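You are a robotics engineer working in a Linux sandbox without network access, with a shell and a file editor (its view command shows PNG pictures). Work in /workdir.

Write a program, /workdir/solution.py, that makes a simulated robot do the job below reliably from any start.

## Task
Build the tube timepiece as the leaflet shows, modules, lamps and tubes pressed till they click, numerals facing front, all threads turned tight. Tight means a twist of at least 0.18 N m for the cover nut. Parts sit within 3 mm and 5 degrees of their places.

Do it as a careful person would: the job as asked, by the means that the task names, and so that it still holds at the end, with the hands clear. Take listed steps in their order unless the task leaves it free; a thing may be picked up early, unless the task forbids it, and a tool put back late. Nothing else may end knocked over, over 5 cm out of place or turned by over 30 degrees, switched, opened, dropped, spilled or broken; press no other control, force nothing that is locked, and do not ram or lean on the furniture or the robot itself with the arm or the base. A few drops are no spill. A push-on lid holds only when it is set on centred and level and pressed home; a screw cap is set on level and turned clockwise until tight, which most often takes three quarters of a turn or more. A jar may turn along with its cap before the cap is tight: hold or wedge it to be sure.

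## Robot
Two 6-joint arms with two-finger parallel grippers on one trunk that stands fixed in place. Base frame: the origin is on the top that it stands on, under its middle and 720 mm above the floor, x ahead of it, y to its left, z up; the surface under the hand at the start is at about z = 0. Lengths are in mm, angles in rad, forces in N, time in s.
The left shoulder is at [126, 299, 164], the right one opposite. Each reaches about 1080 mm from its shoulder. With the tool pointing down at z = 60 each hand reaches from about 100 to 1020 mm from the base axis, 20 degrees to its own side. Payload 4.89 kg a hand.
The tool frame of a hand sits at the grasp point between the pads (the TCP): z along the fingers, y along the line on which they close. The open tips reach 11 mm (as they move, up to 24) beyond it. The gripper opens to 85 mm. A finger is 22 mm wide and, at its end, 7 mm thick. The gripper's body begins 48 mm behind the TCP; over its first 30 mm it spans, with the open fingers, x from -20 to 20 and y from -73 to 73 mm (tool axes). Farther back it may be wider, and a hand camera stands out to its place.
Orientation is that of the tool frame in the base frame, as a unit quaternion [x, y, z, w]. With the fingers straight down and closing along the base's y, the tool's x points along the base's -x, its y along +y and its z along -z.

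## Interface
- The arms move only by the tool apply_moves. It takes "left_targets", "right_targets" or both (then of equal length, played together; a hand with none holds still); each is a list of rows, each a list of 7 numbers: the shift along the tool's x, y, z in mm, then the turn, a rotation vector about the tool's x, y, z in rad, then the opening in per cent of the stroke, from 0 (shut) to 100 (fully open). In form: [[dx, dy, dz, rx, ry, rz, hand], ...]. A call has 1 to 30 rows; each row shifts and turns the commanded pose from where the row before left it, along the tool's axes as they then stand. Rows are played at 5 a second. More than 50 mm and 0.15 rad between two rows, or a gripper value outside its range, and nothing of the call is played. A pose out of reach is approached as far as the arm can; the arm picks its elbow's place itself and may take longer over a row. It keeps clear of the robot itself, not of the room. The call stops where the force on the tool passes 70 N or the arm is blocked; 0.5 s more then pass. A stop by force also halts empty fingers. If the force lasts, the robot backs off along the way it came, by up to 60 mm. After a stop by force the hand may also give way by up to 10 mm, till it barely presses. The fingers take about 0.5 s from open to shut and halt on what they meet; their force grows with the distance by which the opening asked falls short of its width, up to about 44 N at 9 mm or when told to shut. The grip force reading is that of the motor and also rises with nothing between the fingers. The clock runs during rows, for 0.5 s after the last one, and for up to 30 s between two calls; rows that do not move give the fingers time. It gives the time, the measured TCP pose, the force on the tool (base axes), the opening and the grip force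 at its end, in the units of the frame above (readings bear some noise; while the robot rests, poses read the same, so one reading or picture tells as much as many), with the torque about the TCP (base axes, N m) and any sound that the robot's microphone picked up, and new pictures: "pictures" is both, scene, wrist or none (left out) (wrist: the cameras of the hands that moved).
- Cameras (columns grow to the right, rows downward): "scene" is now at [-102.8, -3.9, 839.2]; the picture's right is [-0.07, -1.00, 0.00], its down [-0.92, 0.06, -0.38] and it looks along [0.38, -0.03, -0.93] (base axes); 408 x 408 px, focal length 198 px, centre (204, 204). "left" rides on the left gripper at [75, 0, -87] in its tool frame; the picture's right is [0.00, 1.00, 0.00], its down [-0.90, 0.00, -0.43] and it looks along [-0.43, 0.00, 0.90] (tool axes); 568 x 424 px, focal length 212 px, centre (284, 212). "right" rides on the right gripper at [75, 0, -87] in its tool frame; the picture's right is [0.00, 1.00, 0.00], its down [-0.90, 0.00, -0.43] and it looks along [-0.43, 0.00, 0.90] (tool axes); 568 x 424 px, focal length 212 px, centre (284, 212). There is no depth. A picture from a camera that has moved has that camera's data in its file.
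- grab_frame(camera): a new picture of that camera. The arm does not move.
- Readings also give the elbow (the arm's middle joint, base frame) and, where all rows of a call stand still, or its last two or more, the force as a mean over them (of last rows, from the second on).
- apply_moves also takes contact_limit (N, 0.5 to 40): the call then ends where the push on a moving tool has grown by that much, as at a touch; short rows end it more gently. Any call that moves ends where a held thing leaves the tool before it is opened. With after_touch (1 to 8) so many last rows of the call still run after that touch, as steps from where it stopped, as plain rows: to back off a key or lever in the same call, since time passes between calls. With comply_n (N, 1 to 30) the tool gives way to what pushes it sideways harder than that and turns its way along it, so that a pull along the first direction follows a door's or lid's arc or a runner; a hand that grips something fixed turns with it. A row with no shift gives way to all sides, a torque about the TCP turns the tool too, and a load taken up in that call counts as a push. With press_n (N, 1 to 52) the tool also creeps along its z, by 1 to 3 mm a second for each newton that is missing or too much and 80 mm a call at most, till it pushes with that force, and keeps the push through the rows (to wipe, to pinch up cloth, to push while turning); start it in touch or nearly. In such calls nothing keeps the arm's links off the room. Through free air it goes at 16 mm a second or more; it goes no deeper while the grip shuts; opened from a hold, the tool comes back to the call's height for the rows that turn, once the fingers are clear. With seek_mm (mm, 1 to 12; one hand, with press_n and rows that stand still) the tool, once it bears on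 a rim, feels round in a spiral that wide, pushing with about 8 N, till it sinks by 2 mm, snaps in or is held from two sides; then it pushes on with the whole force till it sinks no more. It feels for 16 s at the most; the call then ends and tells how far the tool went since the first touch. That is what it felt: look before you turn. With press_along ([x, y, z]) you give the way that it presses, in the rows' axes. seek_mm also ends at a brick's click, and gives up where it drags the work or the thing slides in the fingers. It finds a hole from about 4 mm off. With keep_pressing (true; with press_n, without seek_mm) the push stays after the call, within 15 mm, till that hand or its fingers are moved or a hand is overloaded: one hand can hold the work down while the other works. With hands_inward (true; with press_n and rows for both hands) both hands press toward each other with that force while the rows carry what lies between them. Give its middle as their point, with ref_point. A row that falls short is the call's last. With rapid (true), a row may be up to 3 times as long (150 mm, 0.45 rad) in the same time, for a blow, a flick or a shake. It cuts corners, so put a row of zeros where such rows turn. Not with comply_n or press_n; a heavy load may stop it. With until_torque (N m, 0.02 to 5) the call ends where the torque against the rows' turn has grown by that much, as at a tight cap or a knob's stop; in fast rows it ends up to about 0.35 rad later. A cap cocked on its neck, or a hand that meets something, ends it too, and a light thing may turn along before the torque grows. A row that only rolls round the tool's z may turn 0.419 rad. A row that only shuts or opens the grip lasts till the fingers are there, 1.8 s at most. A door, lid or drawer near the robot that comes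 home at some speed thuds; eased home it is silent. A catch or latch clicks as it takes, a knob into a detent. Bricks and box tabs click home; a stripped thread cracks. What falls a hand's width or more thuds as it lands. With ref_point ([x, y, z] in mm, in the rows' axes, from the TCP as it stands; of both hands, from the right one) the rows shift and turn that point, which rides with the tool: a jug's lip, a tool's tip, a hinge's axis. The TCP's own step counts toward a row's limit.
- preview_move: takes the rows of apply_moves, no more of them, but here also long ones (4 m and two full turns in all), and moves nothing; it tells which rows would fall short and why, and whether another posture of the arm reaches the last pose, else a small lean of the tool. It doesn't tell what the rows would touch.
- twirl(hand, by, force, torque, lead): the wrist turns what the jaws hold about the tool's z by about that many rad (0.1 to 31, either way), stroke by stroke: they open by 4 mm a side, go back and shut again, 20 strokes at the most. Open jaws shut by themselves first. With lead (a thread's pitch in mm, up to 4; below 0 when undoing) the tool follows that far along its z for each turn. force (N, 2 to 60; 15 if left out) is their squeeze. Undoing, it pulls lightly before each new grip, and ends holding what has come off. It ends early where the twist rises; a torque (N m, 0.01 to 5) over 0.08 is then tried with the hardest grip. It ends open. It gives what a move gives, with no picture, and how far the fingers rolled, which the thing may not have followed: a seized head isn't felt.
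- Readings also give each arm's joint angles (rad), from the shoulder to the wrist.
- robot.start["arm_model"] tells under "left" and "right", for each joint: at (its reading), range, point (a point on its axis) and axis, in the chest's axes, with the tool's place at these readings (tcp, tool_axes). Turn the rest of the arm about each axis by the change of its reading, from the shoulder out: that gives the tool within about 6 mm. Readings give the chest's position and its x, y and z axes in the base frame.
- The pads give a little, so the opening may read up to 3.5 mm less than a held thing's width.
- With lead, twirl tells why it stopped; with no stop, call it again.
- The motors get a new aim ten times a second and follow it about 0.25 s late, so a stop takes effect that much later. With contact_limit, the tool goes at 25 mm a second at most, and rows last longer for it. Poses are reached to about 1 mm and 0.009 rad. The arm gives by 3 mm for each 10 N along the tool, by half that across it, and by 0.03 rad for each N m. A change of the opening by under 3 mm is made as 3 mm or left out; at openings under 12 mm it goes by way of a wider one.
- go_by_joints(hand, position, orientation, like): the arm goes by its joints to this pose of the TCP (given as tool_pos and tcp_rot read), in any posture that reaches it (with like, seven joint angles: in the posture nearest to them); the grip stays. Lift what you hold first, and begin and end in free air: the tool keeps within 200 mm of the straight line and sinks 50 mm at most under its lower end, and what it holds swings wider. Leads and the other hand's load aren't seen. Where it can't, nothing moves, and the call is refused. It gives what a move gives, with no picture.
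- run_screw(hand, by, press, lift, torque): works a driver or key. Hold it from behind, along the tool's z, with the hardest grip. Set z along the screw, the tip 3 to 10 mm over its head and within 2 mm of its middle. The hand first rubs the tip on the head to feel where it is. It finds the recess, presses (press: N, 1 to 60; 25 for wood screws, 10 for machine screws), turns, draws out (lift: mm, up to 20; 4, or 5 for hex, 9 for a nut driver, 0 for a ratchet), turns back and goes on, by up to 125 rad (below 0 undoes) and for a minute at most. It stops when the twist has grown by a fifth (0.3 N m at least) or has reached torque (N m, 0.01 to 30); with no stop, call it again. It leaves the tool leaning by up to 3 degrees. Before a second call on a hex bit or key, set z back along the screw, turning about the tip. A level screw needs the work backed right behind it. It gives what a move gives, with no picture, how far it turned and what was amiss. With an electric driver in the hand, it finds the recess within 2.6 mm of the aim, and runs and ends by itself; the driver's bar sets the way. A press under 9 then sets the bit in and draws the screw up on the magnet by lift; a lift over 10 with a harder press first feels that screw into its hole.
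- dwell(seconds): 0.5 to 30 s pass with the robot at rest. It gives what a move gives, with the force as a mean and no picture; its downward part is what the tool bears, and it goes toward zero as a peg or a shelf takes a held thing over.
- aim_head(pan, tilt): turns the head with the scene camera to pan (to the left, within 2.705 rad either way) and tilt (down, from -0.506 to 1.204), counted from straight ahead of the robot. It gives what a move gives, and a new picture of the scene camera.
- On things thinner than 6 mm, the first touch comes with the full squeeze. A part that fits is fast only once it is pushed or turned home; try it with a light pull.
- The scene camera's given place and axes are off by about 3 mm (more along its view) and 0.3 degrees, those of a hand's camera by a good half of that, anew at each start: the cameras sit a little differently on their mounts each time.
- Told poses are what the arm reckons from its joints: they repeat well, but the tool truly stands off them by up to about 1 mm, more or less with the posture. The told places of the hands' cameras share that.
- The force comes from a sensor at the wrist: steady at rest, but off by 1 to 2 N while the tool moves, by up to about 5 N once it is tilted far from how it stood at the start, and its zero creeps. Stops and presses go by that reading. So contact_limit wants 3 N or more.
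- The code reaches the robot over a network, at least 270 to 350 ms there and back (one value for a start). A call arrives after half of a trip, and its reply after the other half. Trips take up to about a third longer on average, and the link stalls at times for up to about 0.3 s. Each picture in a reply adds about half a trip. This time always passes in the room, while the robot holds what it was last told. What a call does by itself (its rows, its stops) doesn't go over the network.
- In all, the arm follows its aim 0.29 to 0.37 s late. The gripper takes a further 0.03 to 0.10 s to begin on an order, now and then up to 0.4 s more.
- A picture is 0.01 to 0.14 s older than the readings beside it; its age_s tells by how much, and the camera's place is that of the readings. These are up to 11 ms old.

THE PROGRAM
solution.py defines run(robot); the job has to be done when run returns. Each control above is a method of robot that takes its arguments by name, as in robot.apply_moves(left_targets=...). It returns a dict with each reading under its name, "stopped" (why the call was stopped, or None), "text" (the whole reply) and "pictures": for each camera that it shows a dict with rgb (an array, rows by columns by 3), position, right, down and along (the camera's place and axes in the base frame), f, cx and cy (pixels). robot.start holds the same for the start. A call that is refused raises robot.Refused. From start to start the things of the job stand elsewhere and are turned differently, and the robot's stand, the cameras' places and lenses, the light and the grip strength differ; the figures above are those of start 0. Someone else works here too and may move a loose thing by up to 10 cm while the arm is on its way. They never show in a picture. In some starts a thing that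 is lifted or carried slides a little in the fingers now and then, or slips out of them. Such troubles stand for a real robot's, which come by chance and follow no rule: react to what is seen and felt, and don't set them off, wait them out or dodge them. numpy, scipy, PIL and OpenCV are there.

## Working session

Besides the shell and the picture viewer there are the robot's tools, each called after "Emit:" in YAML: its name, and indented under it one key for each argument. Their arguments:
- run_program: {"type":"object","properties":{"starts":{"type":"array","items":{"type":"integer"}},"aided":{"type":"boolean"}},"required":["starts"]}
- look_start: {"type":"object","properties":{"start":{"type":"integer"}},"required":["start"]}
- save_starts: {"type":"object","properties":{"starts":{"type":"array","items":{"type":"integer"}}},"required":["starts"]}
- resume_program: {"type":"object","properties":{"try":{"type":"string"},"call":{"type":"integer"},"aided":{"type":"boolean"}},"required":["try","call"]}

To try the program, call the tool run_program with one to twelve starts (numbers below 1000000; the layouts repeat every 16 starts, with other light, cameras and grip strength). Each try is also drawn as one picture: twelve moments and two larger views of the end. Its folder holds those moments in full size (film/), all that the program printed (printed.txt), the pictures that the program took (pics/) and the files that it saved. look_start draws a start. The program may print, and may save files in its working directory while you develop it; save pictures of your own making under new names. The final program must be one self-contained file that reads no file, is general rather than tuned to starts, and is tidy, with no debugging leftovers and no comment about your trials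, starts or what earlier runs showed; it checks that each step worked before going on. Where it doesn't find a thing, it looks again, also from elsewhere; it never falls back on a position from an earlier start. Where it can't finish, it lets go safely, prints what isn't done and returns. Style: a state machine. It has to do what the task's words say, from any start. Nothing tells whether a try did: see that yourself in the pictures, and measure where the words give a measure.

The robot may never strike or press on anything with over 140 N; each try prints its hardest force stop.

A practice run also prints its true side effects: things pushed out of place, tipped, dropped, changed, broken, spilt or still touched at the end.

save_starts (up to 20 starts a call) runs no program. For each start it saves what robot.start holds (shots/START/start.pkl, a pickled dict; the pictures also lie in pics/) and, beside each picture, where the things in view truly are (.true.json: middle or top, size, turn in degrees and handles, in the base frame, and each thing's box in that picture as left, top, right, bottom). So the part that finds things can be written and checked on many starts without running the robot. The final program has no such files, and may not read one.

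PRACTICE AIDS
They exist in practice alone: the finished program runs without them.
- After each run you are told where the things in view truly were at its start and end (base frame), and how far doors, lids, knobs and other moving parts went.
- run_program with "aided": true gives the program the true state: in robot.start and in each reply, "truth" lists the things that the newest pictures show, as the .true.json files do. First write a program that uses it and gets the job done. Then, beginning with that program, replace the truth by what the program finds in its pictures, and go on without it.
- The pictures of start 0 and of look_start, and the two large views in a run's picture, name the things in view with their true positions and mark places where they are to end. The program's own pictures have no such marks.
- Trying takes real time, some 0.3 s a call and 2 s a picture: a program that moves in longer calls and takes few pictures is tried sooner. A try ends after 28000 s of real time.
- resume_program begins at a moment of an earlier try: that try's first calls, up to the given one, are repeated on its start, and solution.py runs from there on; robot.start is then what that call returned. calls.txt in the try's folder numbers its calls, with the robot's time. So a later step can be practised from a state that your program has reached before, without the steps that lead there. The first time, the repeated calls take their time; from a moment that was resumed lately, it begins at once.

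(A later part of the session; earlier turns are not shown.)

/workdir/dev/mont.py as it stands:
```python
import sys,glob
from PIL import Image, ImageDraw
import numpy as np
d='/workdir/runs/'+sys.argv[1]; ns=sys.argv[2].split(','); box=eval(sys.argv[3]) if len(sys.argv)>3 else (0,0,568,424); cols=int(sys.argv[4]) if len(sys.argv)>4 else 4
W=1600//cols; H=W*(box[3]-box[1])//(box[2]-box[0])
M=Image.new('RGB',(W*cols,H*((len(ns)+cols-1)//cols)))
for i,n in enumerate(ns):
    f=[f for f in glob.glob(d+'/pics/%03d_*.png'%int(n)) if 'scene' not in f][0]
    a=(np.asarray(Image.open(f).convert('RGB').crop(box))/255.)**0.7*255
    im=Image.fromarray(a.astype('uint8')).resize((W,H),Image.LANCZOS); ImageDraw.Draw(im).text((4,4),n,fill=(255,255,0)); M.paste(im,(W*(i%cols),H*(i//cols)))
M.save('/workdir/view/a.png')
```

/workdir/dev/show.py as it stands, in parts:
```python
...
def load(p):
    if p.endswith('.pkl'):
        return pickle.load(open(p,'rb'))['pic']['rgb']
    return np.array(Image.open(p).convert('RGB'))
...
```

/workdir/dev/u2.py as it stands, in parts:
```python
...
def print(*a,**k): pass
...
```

Emit:
run_program:
  starts: [300,301,302,303,304,305,306,307,308,309,310,311]

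```text
start 300: the program ran to its end; ended at 1499 s after 771 calls; force stops 0; side effects: none; picture: runs/073_start300/film.png
truly, at the start (base frame, mm): clock plinth middle [147.0, 9.0, 26.0], turned -85.0 degrees; cover spacer middle [236.0, 187.0, 6.0], turned -174.0 degrees; clock cover middle [369.0, 82.0, 14.0], turned -80.0 degrees; supply module middle [384.0, -365.0, 17.0], turned -88.0 degrees; controller module middle [381.0, -295.0, 16.0], turned -88.0 degrees; timekeeper module middle [398.0, -89.0, 9.0], turned 1.0 degrees; cover nut middle [290.0, -349.0, 8.0], turned 164.0 degrees; digit tube middle [266.0, 397.0, 39.0], turned -66.0 degrees; digit tube middle [313.0, 418.0, 39.0], turned -31.0 degrees; digit tube middle [286.0, 351.0, 39.0], turned -86.0 degrees; digit tube middle [334.0, 373.0, 39.0], turned -56.0 degrees; digit tube middle [307.0, 306.0, 39.0], turned -106.0 degrees; digit tube middle [354.0, 327.0, 39.0], turned -51.0 degrees; dot lamp middle [327.0, 260.0, 29.0], turned -66.0 degrees; dot lamp middle [375.0, 282.0, 29.0], turned -66.0 degrees; leaflet middle [539.0, -50.0, 133.0], turned -90.0 degrees
truly, at the end (base frame, mm): clock plinth middle [147.0, 10.0, 26.0], turned -86.0 degrees; clock cover middle [128.0, 8.0, 42.0], turned -86.0 degrees; supply module middle [166.0, 86.0, 39.0], turned -86.0 degrees; controller module middle [171.0, 11.0, 38.0], turned -86.0 degrees; timekeeper module middle [176.0, -58.0, 38.0], turned -86.0 degrees; dot lamp middle [126.0, 46.0, 52.0], turned -33.0 degrees; dot lamp middle [131.0, -29.0, 52.0], turned 87.0 degrees

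start 301: the program ran to its end; ended at 1661 s after 790 calls; force stops 0; side effects: none; picture: runs/073_start301/film.png
truly, at the start (base frame, mm): clock plinth middle [215.0, 108.0, 26.0], turned 76.0 degrees; cover spacer middle [230.0, -297.0, 6.0], turned 19.0 degrees; cover spacer middle [368.0, -450.0, 6.0], turned 128.0 degrees; clock cover middle [367.0, 43.0, 14.0], turned -87.0 degrees; supply module middle [322.0, -306.0, 17.0], turned -98.0 degrees; controller module middle [332.0, -237.0, 16.0], turned -98.0 degrees; timekeeper module middle [343.0, -160.0, 16.0], turned -98.0 degrees; cover nut middle [212.0, -222.0, 8.0], turned 79.0 degrees; cover nut middle [190.0, -373.0, 8.0], turned 4.0 degrees; digit tube middle [334.0, 367.0, 39.0], turned -86.0 degrees; digit tube middle [386.0, 371.0, 39.0], turned -51.0 degrees; digit tube middle [338.0, 317.0, 39.0], turned -106.0 degrees; digit tube middle [389.0, 321.0, 39.0], turned -76.0 degrees; digit tube middle [341.0, 267.0, 39.0], turned -126.0 degrees; digit tube middle [393.0, 271.0, 39.0], turned -71.0 degrees; dot lamp middle [344.0, 218.0, 29.0], turned -86.0 degrees
truly, at the end (base frame, mm): clock plinth middle [214.0, 109.0, 26.0], turned 76.0 degrees; clock cover middle [232.0, 104.0, 42.0], turned 76.0 degrees; supply module middle [173.0, 42.0, 39.0], turned 76.0 degrees; controller module middle [191.0, 115.0, 38.0], turned 75.0 degrees; timekeeper module middle [208.0, 183.0, 38.0], turned 77.0 degrees; cover nut middle [262.0, 221.0, 51.0], turned -74.0 degrees; digit tube middle [229.0, 92.0, 62.0], turned 76.0 degrees; digit tube middle [254.0, 190.0, 62.0], turned 75.0 degrees; digit tube middle [236.0, 117.0, 62.0], turned 77.0 degrees; digit tube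 middle [248.0, 164.0, 62.0], turned 76.0 degrees; dot lamp middle [242.0, 141.0, 52.0], turned -127.0 degrees

start 302: the program ran to its end; ended at 1500 s after 761 calls; force stops 0; side effects: none; picture: runs/073_start302/film.png
truly, at the start (base frame, mm): clock plinth middle [195.0, 20.0, 26.0], turned -49.0 degrees; cover spacer middle [297.0, -150.0, 6.0], turned 85.0 degrees; cover spacer middle [279.0, -225.0, 6.0], turned -149.0 degrees; clock cover middle [375.0, 70.0, 14.0], turned -85.0 degrees; supply module middle [336.0, -449.0, 10.0], turned -116.0 degrees; controller module middle [405.0, -268.0, 16.0], turned -90.0 degrees; timekeeper module middle [385.0, -93.0, 9.0], turned -175.0 degrees; cover nut middle [344.0, -203.0, 8.0], turned -36.0 degrees; digit tube middle [284.0, 413.0, 39.0], turned -90.0 degrees; digit tube middle [336.0, 413.0, 39.0], turned -55.0 degrees; digit tube middle [284.0, 363.0, 39.0], turned -110.0 degrees; digit tube middle [336.0, 363.0, 39.0], turned -80.0 degrees; digit tube middle [284.0, 313.0, 39.0], turned -130.0 degrees; digit tube middle [336.0, 313.0, 39.0], turned -75.0 degrees; dot lamp middle [284.0, 263.0, 29.0], turned -90.0 degrees; dot lamp middle [336.0, 263.0, 29.0], turned -90.0 degrees
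truly, at the end (base frame, mm): clock plinth middle [195.0, 21.0, 26.0], turned -50.0 degrees; cover spacer middle [102.0, 100.0, 34.0], turned -93.0 degrees; clock cover middle [180.0, 9.0, 42.0], turned 130.0 degrees; supply module middle [164.0, 93.0, 39.0], turned -49.0 degrees; controller module middle [213.0, 36.0, 38.0], turned -49.0 degrees; timekeeper module middle [258.0, -17.0, 38.0], turned -49.0 degrees; cover nut middle [258.0, -83.0, 51.0], turned -67.0 degrees; cover nut middle [102.0, 100.0, 51.0], turned -65.0 degrees; digit tube middle [140.0, 56.0, 62.0], turned -50.0 degrees; digit tube middle [220.0, -39.0, 62.0], turned -48.0 degrees; digit tube middle [237.0, -59.0, 62.0], turned -48.0 degrees; digit tube middle [189.0, -2.0, 62.0], turned -49.0 degrees; digit tube middle [123.0, 75.0, 62.0], turned -49.0 degrees; digit tube middle [172.0, 18.0, 62.0], turned -50.0 degrees; dot lamp middle [156.0, 37.0, 52.0], turned 7.0 degrees; dot lamp middle [204.0, -20.0, 52.0], turned 70.0 degrees

start 303: the program ran to its end; ended at 1779 s after 837 calls; force stops 0; side effects: none; picture: runs/073_start303/film.png
truly, at the start (base frame, mm): clock plinth middle [186.0, -70.0, 26.0], turned -74.0 degrees; clock cover middle [336.0, 17.0, 14.0], turned -80.0 degrees; supply module middle [350.0, -469.0, 10.0], turned -90.0 degrees; controller module middle [331.0, -317.0, 16.0], turned -98.0 degrees; timekeeper module middle [341.0, -240.0, 16.0], turned -98.0 degrees; digit tube middle [282.0, 349.0, 39.0], turned -85.0 degrees; leaflet middle [491.0, 345.0, 133.0], turned 90.0 degrees; leaflet middle [508.0, -99.0, 133.0], turned -91.0 degrees; hood nut middle [675.0, 246.0, 125.0], turned 90.0 degrees; hood nut middle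 [675.0, 114.0, 125.0], turned 90.0 degrees; yellow scrap tray middle [675.0, 420.0, 13.0], turned 90.0 degrees; clogged cassette middle [675.0, -45.0, 10.0], turned 90.0 degrees; inlet hood middle [675.0, 180.0, 127.0], turned 90.0 degrees; fleece cassette middle [675.0, 180.0, 100.0], turned 90.0 degrees; new cassette middle [675.0, 180.0, 80.0], turned 90.0 degrees; whale rib middle [775.0, -244.0, 50.0], turned 90.0 degrees
truly, at the end (base frame, mm): clock plinth middle [185.0, -70.0, 26.0], turned -74.0 degrees; clock cover middle [166.0, -75.0, 42.0], turned -74.0 degrees; supply module middle [187.0, 9.0, 39.0], turned -74.0 degrees; controller module middle [208.0, -63.0, 38.0], turned -75.0 degrees; timekeeper module middle [227.0, -130.0, 38.0], turned -73.0 degrees; digit tube middle [183.0, -135.0, 62.0], turned -74.0 degrees; digit tube middle [170.0, -87.0, 62.0], turned -73.0 degrees; digit tube middle [142.0, 10.0, 62.0], turned -72.0 degrees; digit tube middle [190.0, -160.0, 62.0], turned -74.0 degrees; dot lamp middle [156.0, -39.0, 52.0], turned -76.0 degrees; dot lamp middle [177.0, -111.0, 52.0], turned 46.0 degrees

start 304: the program ran to its end; ended at 1473 s after 760 calls; force stops 0; side effects: none; picture: runs/073_start304/film.png
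truly, at the start (base frame, mm): clock plinth middle [188.0, 87.0, 26.0], turned -124.0 degrees; cover spacer middle [312.0, -278.0, 6.0], turned 169.0 degrees; clock cover middle [374.0, 40.0, 14.0], turned -92.0 degrees; controller module middle [405.0, -255.0, 16.0], turned -92.0 degrees; timekeeper module middle [408.0, -178.0, 16.0], turned -92.0 degrees; cover nut middle [310.0, -215.0, 8.0], turned 75.0 degrees; digit tube middle [307.0, 423.0, 39.0], turned -91.0 degrees; digit tube middle [359.0, 422.0, 39.0], turned -56.0 degrees; digit tube middle [306.0, 373.0, 39.0], turned -111.0 degrees; digit tube middle [358.0, 372.0, 39.0], turned -81.0 degrees; digit tube middle [305.0, 323.0, 39.0], turned -131.0 degrees; digit tube middle [357.0, 322.0, 39.0], turned -76.0 degrees; dot lamp middle [304.0, 273.0, 29.0], turned -91.0 degrees; dot lamp middle [356.0, 272.0, 29.0], turned -91.0 degrees; leaflet middle [539.0, -50.0, 133.0], turned -90.0 degrees; leaflet middle [541.0, 395.0, 133.0], turned 90.0 degrees
truly, at the end (base frame, mm): clock plinth middle [191.0, 86.0, 26.0], turned -125.0 degrees; clock cover middle [176.0, 97.0, 42.0], turned 55.0 degrees; supply module middle [254.0, 133.0, 39.0], turned -124.0 degrees; controller module middle [211.0, 72.0, 38.0], turned -125.0 degrees; timekeeper module middle [170.0, 15.0, 38.0], turned -126.0 degrees; cover nut middle [106.0, -2.0, 51.0], turned 76.0 degrees; digit tube middle [140.0, 46.0, 62.0], turned -125.0 degrees; digit tube middle [125.0, 25.0, 62.0], turned -125.0 degrees; digit tube middle [168.0, 86.0, 62.0], turned -125.0 degrees; digit tube middle [183.0, 107.0, 62.0], turned -124.0 degrees; dot lamp middle [154.0, 66.0, 52.0], turned 23.0 degrees

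start 305: the program ran to its end; ended at 1501 s after 763 calls; force stops 0; side effects: none; picture: runs/073_start305/film.png
truly, at the start (base frame, mm): clock plinth middle [186.0, -1.0, 26.0], turned 123.0 degrees; cover spacer middle [279.0, -221.0, 6.0], turned 119.0 degrees; cover spacer middle [283.0, -172.0, 6.0], turned -51.0 degrees; clock cover middle [402.0, -30.0, 14.0], turned -90.0 degrees; supply module middle [268.0, -501.0, 10.0], turned 45.0 degrees; controller module middle [332.0, -283.0, 16.0], turned -88.0 degrees; timekeeper module middle [329.0, -205.0, 16.0], turned -88.0 degrees; cover nut middle [276.0, -379.0, 8.0], turned -90.0 degrees; digit tube middle [287.0, 326.0, 39.0], turned -70.0 degrees; digit tube middle [336.0, 344.0, 39.0], turned -35.0 degrees; digit tube middle [305.0, 279.0, 39.0], turned -90.0 degrees; digit tube middle [353.0, 297.0, 39.0], turned -60.0 degrees; digit tube middle [322.0, 232.0, 39.0], turned -110.0 degrees; digit tube middle [370.0, 250.0, 39.0], turned -55.0 degrees; dot lamp middle [339.0, 185.0, 29.0], turned -70.0 degrees; dot lamp middle [388.0, 203.0, 29.0], turned -70.0 degrees
truly, at the end (base frame, mm): clock plinth middle [185.0, 0.0, 26.0], turned 123.0 degrees; clock cover middle [202.0, 9.0, 42.0], turned -57.0 degrees; supply module middle [205.0, -76.0, 39.0], turned 122.0 degrees; controller module middle [165.0, -13.0, 38.0], turned 122.0 degrees; timekeeper module middle [127.0, 46.0, 38.0], turned 123.0 degrees; digit tube middle [208.0, -1.0, 62.0], turned 122.0 degrees; digit tube middle [194.0, 21.0, 62.0], turned 124.0 degrees; digit tube middle [235.0, -42.0, 62.0], turned 122.0 degrees; digit tube middle [168.0, 62.0, 62.0], turned 121.0 degrees

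start 306: the program ran to its end; ended at 1772 s after 916 calls; force stops 0; side effects: none; picture: runs/073_start306/film.png
truly, at the start (base frame, mm): clock plinth middle [166.0, 194.0, 26.0], turned -34.0 degrees; cover spacer middle [275.0, 38.0, 6.0], turned 17.0 degrees; clock cover middle [369.0, 299.0, 14.0], turned -98.0 degrees; supply module middle [371.0, -239.0, 10.0], turned -2.0 degrees; controller module middle [385.0, -62.0, 16.0], turned -96.0 degrees; timekeeper module middle [393.0, 16.0, 16.0], turned -96.0 degrees; cover nut middle [338.0, 91.0, 8.0], turned 15.0 degrees; digit tube middle [241.0, 574.0, 39.0], turned -90.0 degrees; digit tube middle [293.0, 574.0, 39.0], turned -55.0 degrees; digit tube middle [241.0, 524.0, 39.0], turned -110.0 degrees; digit tube middle [293.0, 524.0, 39.0], turned -80.0 degrees; digit tube middle [241.0, 474.0, 39.0], turned -130.0 degrees; digit tube middle [293.0, 474.0, 39.0], turned -75.0 degrees; dot lamp middle [241.0, 424.0, 29.0], turned -90.0 degrees; dot lamp middle [293.0, 424.0, 29.0], turned -90.0 degrees; leaflet middle [539.0, 150.0, 133.0], turned -90.0 degrees
truly, at the end (base frame, mm): clock plinth middle [165.0, 192.0, 26.0], turned -34.0 degrees; clock cover middle [154.0, 177.0, 42.0], turned -34.0 degrees; supply module middle [115.0, 254.0, 39.0], turned -34.0 degrees; controller module middle [178.0, 212.0, 38.0], turned -34.0 degrees; timekeeper module middle [236.0, 173.0, 38.0], turned -33.0 degrees; digit tube middle [102.0, 211.0, 62.0], turned -34.0 degrees

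start 307: the program ran to its end; ended at 1702 s after 837 calls; force stops 0; side effects: none; picture: runs/073_start307/film.png
truly, at the start (base frame, mm): clock plinth middle [220.0, 118.0, 26.0], turned 112.0 degrees; cover spacer middle [210.0, -385.0, 6.0], turned 172.0 degrees; cover spacer middle [263.0, -60.0, 6.0], turned -37.0 degrees; clock cover middle [384.0, 94.0, 14.0], turned -98.0 degrees; supply module middle [405.0, -288.0, 17.0], turned -90.0 degrees; controller module middle [405.0, -218.0, 16.0], turned -90.0 degrees; timekeeper module middle [405.0, -140.0, 16.0], turned -90.0 degrees; cover nut middle [268.0, -101.0, 8.0], turned -23.0 degrees; cover nut middle [351.0, -192.0, 8.0], turned 67.0 degrees; digit tube middle [294.0, 445.0, 39.0], turned -74.0 degrees; digit tube middle [343.0, 460.0, 39.0], turned -39.0 degrees; digit tube middle [308.0, 397.0, 39.0], turned -94.0 degrees; digit tube middle [358.0, 412.0, 39.0], turned -64.0 degrees; digit tube middle [322.0, 349.0, 39.0], turned -114.0 degrees; digit tube middle [372.0, 364.0, 39.0], turned -59.0 degrees; dot lamp middle [336.0, 302.0, 29.0], turned -74.0 degrees
truly, at the end (base frame, mm): clock plinth middle [219.0, 118.0, 26.0], turned 113.0 degrees; clock cover middle [237.0, 125.0, 42.0], turned 112.0 degrees; supply module middle [226.0, 40.0, 39.0], turned 112.0 degrees; controller module middle [197.0, 109.0, 38.0], turned 113.0 degrees; timekeeper module middle [170.0, 174.0, 38.0], turned 111.0 degrees; cover nut middle [283.0, 14.0, 51.0], turned 79.0 degrees; cover nut middle [191.0, 236.0, 51.0], turned 155.0 degrees; digit tube middle [213.0, 182.0, 62.0], turned 113.0 degrees; digit tube middle [232.0, 137.0, 62.0], turned 113.0 degrees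; digit tube middle [261.0, 68.0, 62.0], turned 112.0 degrees; digit tube middle [203.0, 206.0, 62.0], turned 112.0 degrees; dot lamp middle [222.0, 160.0, 52.0], turned -81.0 degrees
bring: the nut does not show in the fingers
bring: the nut does not show in the fingers

start 308: the program ran to its end; ended at 1569 s after 820 calls; force stops 0; side effects: none; picture: runs/073_start308/film.png
truly, at the start (base frame, mm): clock plinth middle [184.0, 4.0, 26.0], turned 60.0 degrees; clock cover middle [386.0, 38.0, 14.0], turned -96.0 degrees; supply module middle [404.0, -346.0, 17.0], turned -90.0 degrees; controller module middle [404.0, -276.0, 16.0], turned -90.0 degrees; timekeeper module middle [404.0, -198.0, 16.0], turned -90.0 degrees; digit tube middle [310.0, 377.0, 39.0], turned -112.0 degrees; digit tube middle [358.0, 358.0, 39.0], turned -77.0 degrees; digit tube middle [292.0, 331.0, 39.0], turned -132.0 degrees; digit tube middle [340.0, 312.0, 39.0], turned -102.0 degrees; digit tube middle [273.0, 284.0, 39.0], turned -152.0 degrees; digit tube middle [322.0, 265.0, 39.0], turned -97.0 degrees; dot lamp middle [255.0, 238.0, 29.0], turned -112.0 degrees; dot lamp middle [308.0, 186.0, 6.0], turned -100.0 degrees; leaflet middle [554.0, -49.0, 133.0], turned -94.0 degrees; leaflet middle [541.0, 395.0, 133.0], turned 90.0 degrees; tube holder middle [307.0, 298.0, 7.0], turned -112.0 degrees
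truly, at the end (base frame, mm): clock plinth middle [183.0, 6.0, 26.0], turned 60.0 degrees; clock cover middle [199.0, -4.0, 42.0], turned 59.0 degrees; supply module middle [125.0, -47.0, 39.0], turned 60.0 degrees; controller module middle [163.0, 18.0, 38.0], turned 60.0 degrees; timekeeper module middle [198.0, 79.0, 38.0], turned 60.0 degrees; cover nut middle [260.0, 100.0, 51.0], turned -45.0 degrees; digit tube middle [231.0, 50.0, 62.0], turned 60.0 degrees; digit tube middle [206.0, 7.0, 62.0], turned 60.0 degrees; digit tube middle [244.0, 72.0, 62.0], turned 60.0 degrees; digit tube middle [193.0, -15.0, 62.0], turned 60.0 degrees; digit tube middle [168.0, -57.0, 62.0], turned 59.0 degrees; dot lamp middle [219.0, 29.0, 52.0], turned -171.0 degrees

start 309: the program ran to its end; ended at 1532 s after 751 calls; force stops 0; side effects: none; picture: runs/073_start309/film.png
truly, at the start (base frame, mm): clock plinth middle [130.0, -135.0, 26.0], turned 7.0 degrees; clock cover middle [402.0, 20.0, 14.0], turned -90.0 degrees; supply module middle [335.0, -345.0, 17.0], turned -114.0 degrees; controller module middle [364.0, -281.0, 16.0], turned -114.0 degrees; timekeeper module middle [396.0, -210.0, 16.0], turned -114.0 degrees; digit tube middle [308.0, 302.0, 39.0], turned -63.0 degrees; digit tube middle [300.0, 253.0, 39.0], turned -88.0 degrees; leaflet middle [541.0, 395.0, 133.0], turned 90.0 degrees; leaflet middle [551.0, -46.0, 133.0], turned -87.0 degrees; hood nut middle [725.0, 296.0, 125.0], turned 90.0 degrees; inlet hood middle [725.0, 230.0, 127.0], turned 90.0 degrees; fleece cassette middle [725.0, 230.0, 100.0], turned 90.0 degrees; hood nut middle [725.0, 164.0, 125.0], turned 90.0 degrees; new cassette middle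 [725.0, 230.0, 80.0], turned 90.0 degrees; carbon cassette middle [725.0, 230.0, 60.0], turned 90.0 degrees; module holder middle [365.0, -279.0, 7.0], turned -114.0 degrees
truly, at the end (base frame, mm): clock plinth middle [130.0, -134.0, 26.0], turned 6.0 degrees; clock cover middle [133.0, -153.0, 42.0], turned -174.0 degrees; supply module middle [53.0, -119.0, 39.0], turned 7.0 degrees; controller module middle [127.0, -110.0, 38.0], turned 6.0 degrees; timekeeper module middle [197.0, -103.0, 38.0], turned 6.0 degrees; cover nut middle [13.0, -166.0, 51.0], turned 19.0 degrees; digit tube middle [70.0, -160.0, 62.0], turned 8.0 degrees; digit tube middle [194.0, -146.0, 62.0], turned 8.0 degrees; digit tube middle [220.0, -144.0, 62.0], turned 7.0 degrees; digit tube middle [145.0, -152.0, 62.0], turned 7.0 degrees; digit tube middle [45.0, -163.0, 62.0], turned 7.0 degrees; digit tube middle [119.0, -155.0, 62.0], turned 7.0 degrees; dot lamp middle [169.0, -149.0, 52.0], turned 147.0 degrees; dot lamp middle [95.0, -157.0, 52.0], turned 27.0 degrees

start 310: the program ran to its end; ended at 1655 s after 821 calls; force stops 0; side effects: none; picture: runs/073_start310/film.png
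truly, at the start (base frame, mm): clock plinth middle [178.0, 46.0, 26.0], turned -105.0 degrees; cover spacer middle [233.0, -293.0, 6.0], turned 145.0 degrees; cover spacer middle [278.0, -310.0, 6.0], turned 114.0 degrees; clock cover middle [330.0, 38.0, 14.0], turned -95.0 degrees; supply module middle [354.0, -325.0, 17.0], turned -93.0 degrees; controller module middle [357.0, -255.0, 16.0], turned -93.0 degrees; timekeeper module middle [360.0, -177.0, 16.0], turned -93.0 degrees; cover nut middle [272.0, -222.0, 8.0], turned -80.0 degrees; cover nut middle [203.0, -191.0, 8.0], turned 1.0 degrees; digit tube middle [223.0, 408.0, 39.0], turned -90.0 degrees; digit tube middle [275.0, 408.0, 39.0], turned -55.0 degrees; digit tube middle [223.0, 358.0, 39.0], turned -110.0 degrees; digit tube middle [275.0, 358.0, 39.0], turned -80.0 degrees; digit tube middle [223.0, 308.0, 39.0], turned -130.0 degrees; digit tube middle [275.0, 308.0, 39.0], turned -75.0 degrees; dot lamp middle [223.0, 258.0, 29.0], turned -90.0 degrees
truly, at the end (base frame, mm): clock plinth middle [180.0, 45.0, 26.0], turned -105.0 degrees; cover spacer middle [193.0, 166.0, 34.0], turned 115.0 degrees; clock cover middle [162.0, 50.0, 42.0], turned 75.0 degrees; supply module middle [223.0, 111.0, 39.0], turned -105.0 degrees; controller module middle [204.0, 39.0, 38.0], turned -105.0 degrees; timekeeper module middle [185.0, -29.0, 38.0], turned -105.0 degrees; cover nut middle [194.0, 166.0, 51.0], turned 1.0 degrees; digit tube middle [185.0, 135.0, 62.0], turned -105.0 degrees; digit tube middle [166.0, 62.0, 62.0], turned -104.0 degrees; digit tube middle [139.0, -35.0, 62.0], turned -105.0 degrees; digit tube middle [159.0, 37.0, 62.0], turned -104.0 degrees; digit tube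 middle [178.0, 110.0, 62.0], turned -105.0 degrees; digit tube middle [146.0, -10.0, 62.0], turned -104.0 degrees; dot lamp middle [152.0, 14.0, 52.0], turned 45.0 degrees; dot lamp middle [172.0, 86.0, 52.0], turned -60.0 degrees

start 311: the program ran to its end; ended at 1452 s after 758 calls; force stops 0; side effects: none; picture: runs/073_start311/film.png
truly, at the start (base frame, mm): clock plinth middle [201.0, 44.0, 26.0], turned -40.0 degrees; cover spacer middle [367.0, -415.0, 6.0], turned 85.0 degrees; clock cover middle [398.0, 58.0, 14.0], turned -90.0 degrees; supply module middle [387.0, -346.0, 17.0], turned -83.0 degrees; controller module middle [379.0, -277.0, 16.0], turned -83.0 degrees; timekeeper module middle [371.0, -199.0, 16.0], turned -83.0 degrees; cover nut middle [193.0, -318.0, 8.0], turned 152.0 degrees; cover nut middle [146.0, -169.0, 8.0], turned 37.0 degrees; digit tube middle [342.0, 384.0, 39.0], turned -98.0 degrees; digit tube middle [394.0, 377.0, 39.0], turned -63.0 degrees; digit tube middle [335.0, 334.0, 39.0], turned -118.0 degrees; digit tube middle [387.0, 327.0, 39.0], turned -88.0 degrees; digit tube middle [328.0, 285.0, 39.0], turned -138.0 degrees; digit tube middle [380.0, 278.0, 39.0], turned -83.0 degrees; dot lamp middle [321.0, 235.0, 29.0], turned -98.0 degrees; dot lamp middle [373.0, 228.0, 29.0], turned -98.0 degrees
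truly, at the end (base frame, mm): clock plinth middle [201.0, 44.0, 26.0], turned -41.0 degrees; clock cover middle [188.0, 30.0, 42.0], turned -41.0 degrees; supply module middle [160.0, 112.0, 39.0], turned -41.0 degrees; controller module middle [217.0, 62.0, 38.0], turned -40.0 degrees; timekeeper module middle [270.0, 17.0, 38.0], turned -40.0 degrees; cover nut middle [98.0, 108.0, 51.0], turned 18.0 degrees; digit tube middle [142.0, 71.0, 62.0], turned -40.0 degrees; digit tube middle [179.0, 39.0, 62.0], turned -40.0 degrees; digit tube middle [255.0, -28.0, 62.0], turned -40.0 degrees; digit tube middle [199.0, 22.0, 62.0], turned -41.0 degrees; digit tube middle [122.0, 88.0, 62.0], turned -40.0 degrees; digit tube middle [236.0, -11.0, 62.0], turned -39.0 degrees; dot lamp middle [160.0, 55.0, 52.0], turned -20.0 degrees
```

```bash
cd /workdir; for d in runs/073_start*; do echo "== $d: $(cut -c1-120 $d/printed.txt | sort | uniq -c | tr '\n' ';')"; done; python3 dev/endview.py 073; cat dev/endview.py | head -30
```

```text
== runs/073_start300: 
== runs/073_start301: 
== runs/073_start302: 
== runs/073_start303: 
== runs/073_start304: 
== runs/073_start305: 
== runs/073_start306: 
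== runs/073_start307:       2 bring: the nut does not show in the fingers;
== runs/073_start308: 
== runs/073_start309: 
== runs/073_start310: 
== runs/073_start311: 
import sys,glob,os
from PIL import Image, ImageDraw
run=sys.argv[1]
ds=sorted(glob.glob(f'/workdir/runs/{run}_start*'))
W,H=426,318
M=Image.new('RGB',(W*4,H*((len(ds)+3)//4)))
for i,d in enumerate(ds):
    p=sorted([f for f in glob.glob(d+'/pics/*.png') if 'scene' not in f],key=lambda f:int(os.path.basename(f).split('_')[0]))[-1]
    im=Image.open(p).convert('RGB').resize((W,H),Image.LANCZOS)
    ImageDraw.Draw(im).text((4,4),d.split('start')[-1],fill=(255,255,0))
    M.paste(im,(W*(i%4),H*(i//4)))
M.save(f'/workdir/view/end_{run}.png')
M=Image.new('RGB',(W*4,266*((len(ds)+3)//4)))
for i,d in enumerate(ds):
    p=sorted(glob.glob(d+'/film/*.png'))[-1]
    im=Image.open(p).convert('RGB').crop((220,140,420,265)).resize((W,266),Image.LANCZOS)
    ImageDraw.Draw(im).text((4,4),d.split('start')[-1],fill=(255,255,0))
    M.paste(im,(W*(i%4),266*(i//4)))
M.save(f'/workdir/view/endscene_{run}.png')
```

View /workdir/view/endscene_073.png

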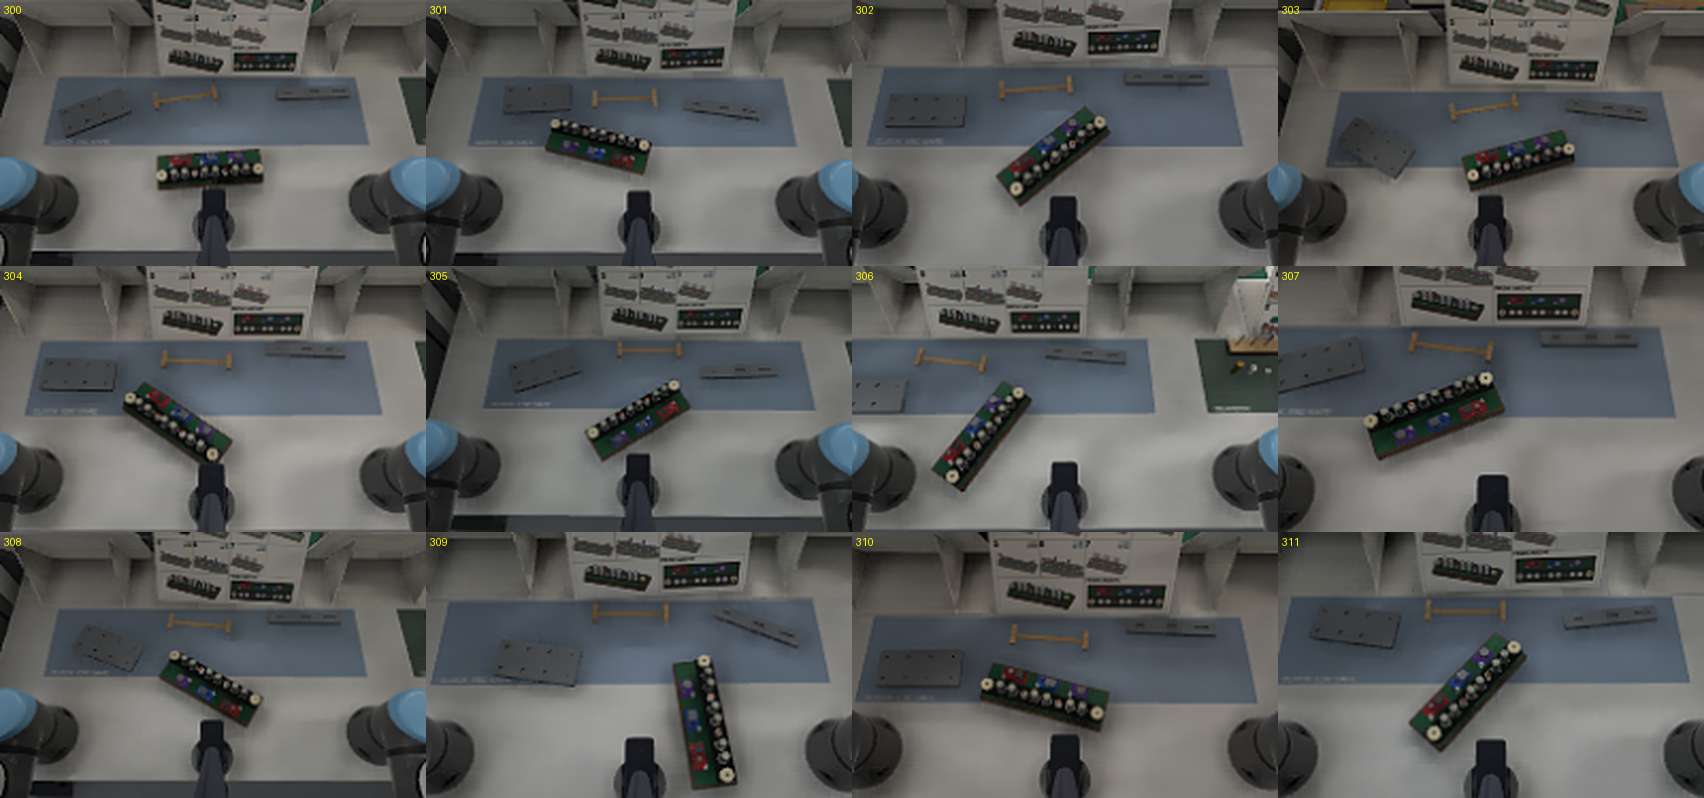

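```bash
cd /workdir && ls runs/073_start307/pics/*.png | wc -l; head -3 runs/073_start307/calls.txt | cut -c1-200; python3 - <<'EOF'
import glob,json,os
import numpy as np
fs=sorted(glob.glob('/workdir/runs/073_start307/pics/*.json'),key=lambda f:int(os.path.basename(f).split('_')[0]))
for f in fs[40:72]:
    d=json.load(open(f)); print(os.path.basename(f)[:-5],np.round(d['position']).astype(int).tolist(),end='; ')
EOF
```

```text
114
1 1.3 s aim_head
2 2.0 s preview_move
3 9.1 s apply_moves
264_left [207, -3, 156]; 276_right [263, -134, 169]; 287_right [203, 163, 197]; 290_right [200, 160, 168]; 293_right [200, 160, 168]; 304_right [289, 220, 175]; 308_right [462, 114, 163]; 312_right [384, 13, 164]; 318_right [395, 169, 171]; 328_right [268, 55, 198]; 332_right [269, 56, 161]; 342_right [319, 146, 181]; 346_right [346, -80, 158]; 351_right [268, -180, 158]; 356_right [268, -177, 169]; 366_right [353, 43, 213]; 369_right [354, 38, 171]; 376_right [352, 42, 172]; 379_right [352, 43, 172]; 382_right [352, 43, 171]; 434_right [349, 72, 187]; 438_right [432, -192, 158]; 442_right [332, -268, 158]; 447_right [352, -267, 169]; 459_right [260, 264, 214]; 465_right [286, 155, 233]; 469_right [261, 264, 214]; 475_right [285, 156, 233]; 488_right [310, 136, 158]; 492_right [387, 236, 158]; 497_right [312, 141, 169]; 508_right [261, 264, 213]; 
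```

```bash
cd /workdir && python3 dev/mont.py 073_start307 438,447,459,469,488,508 "(184,130,384,330)" 3
```

```text
(no output)
```

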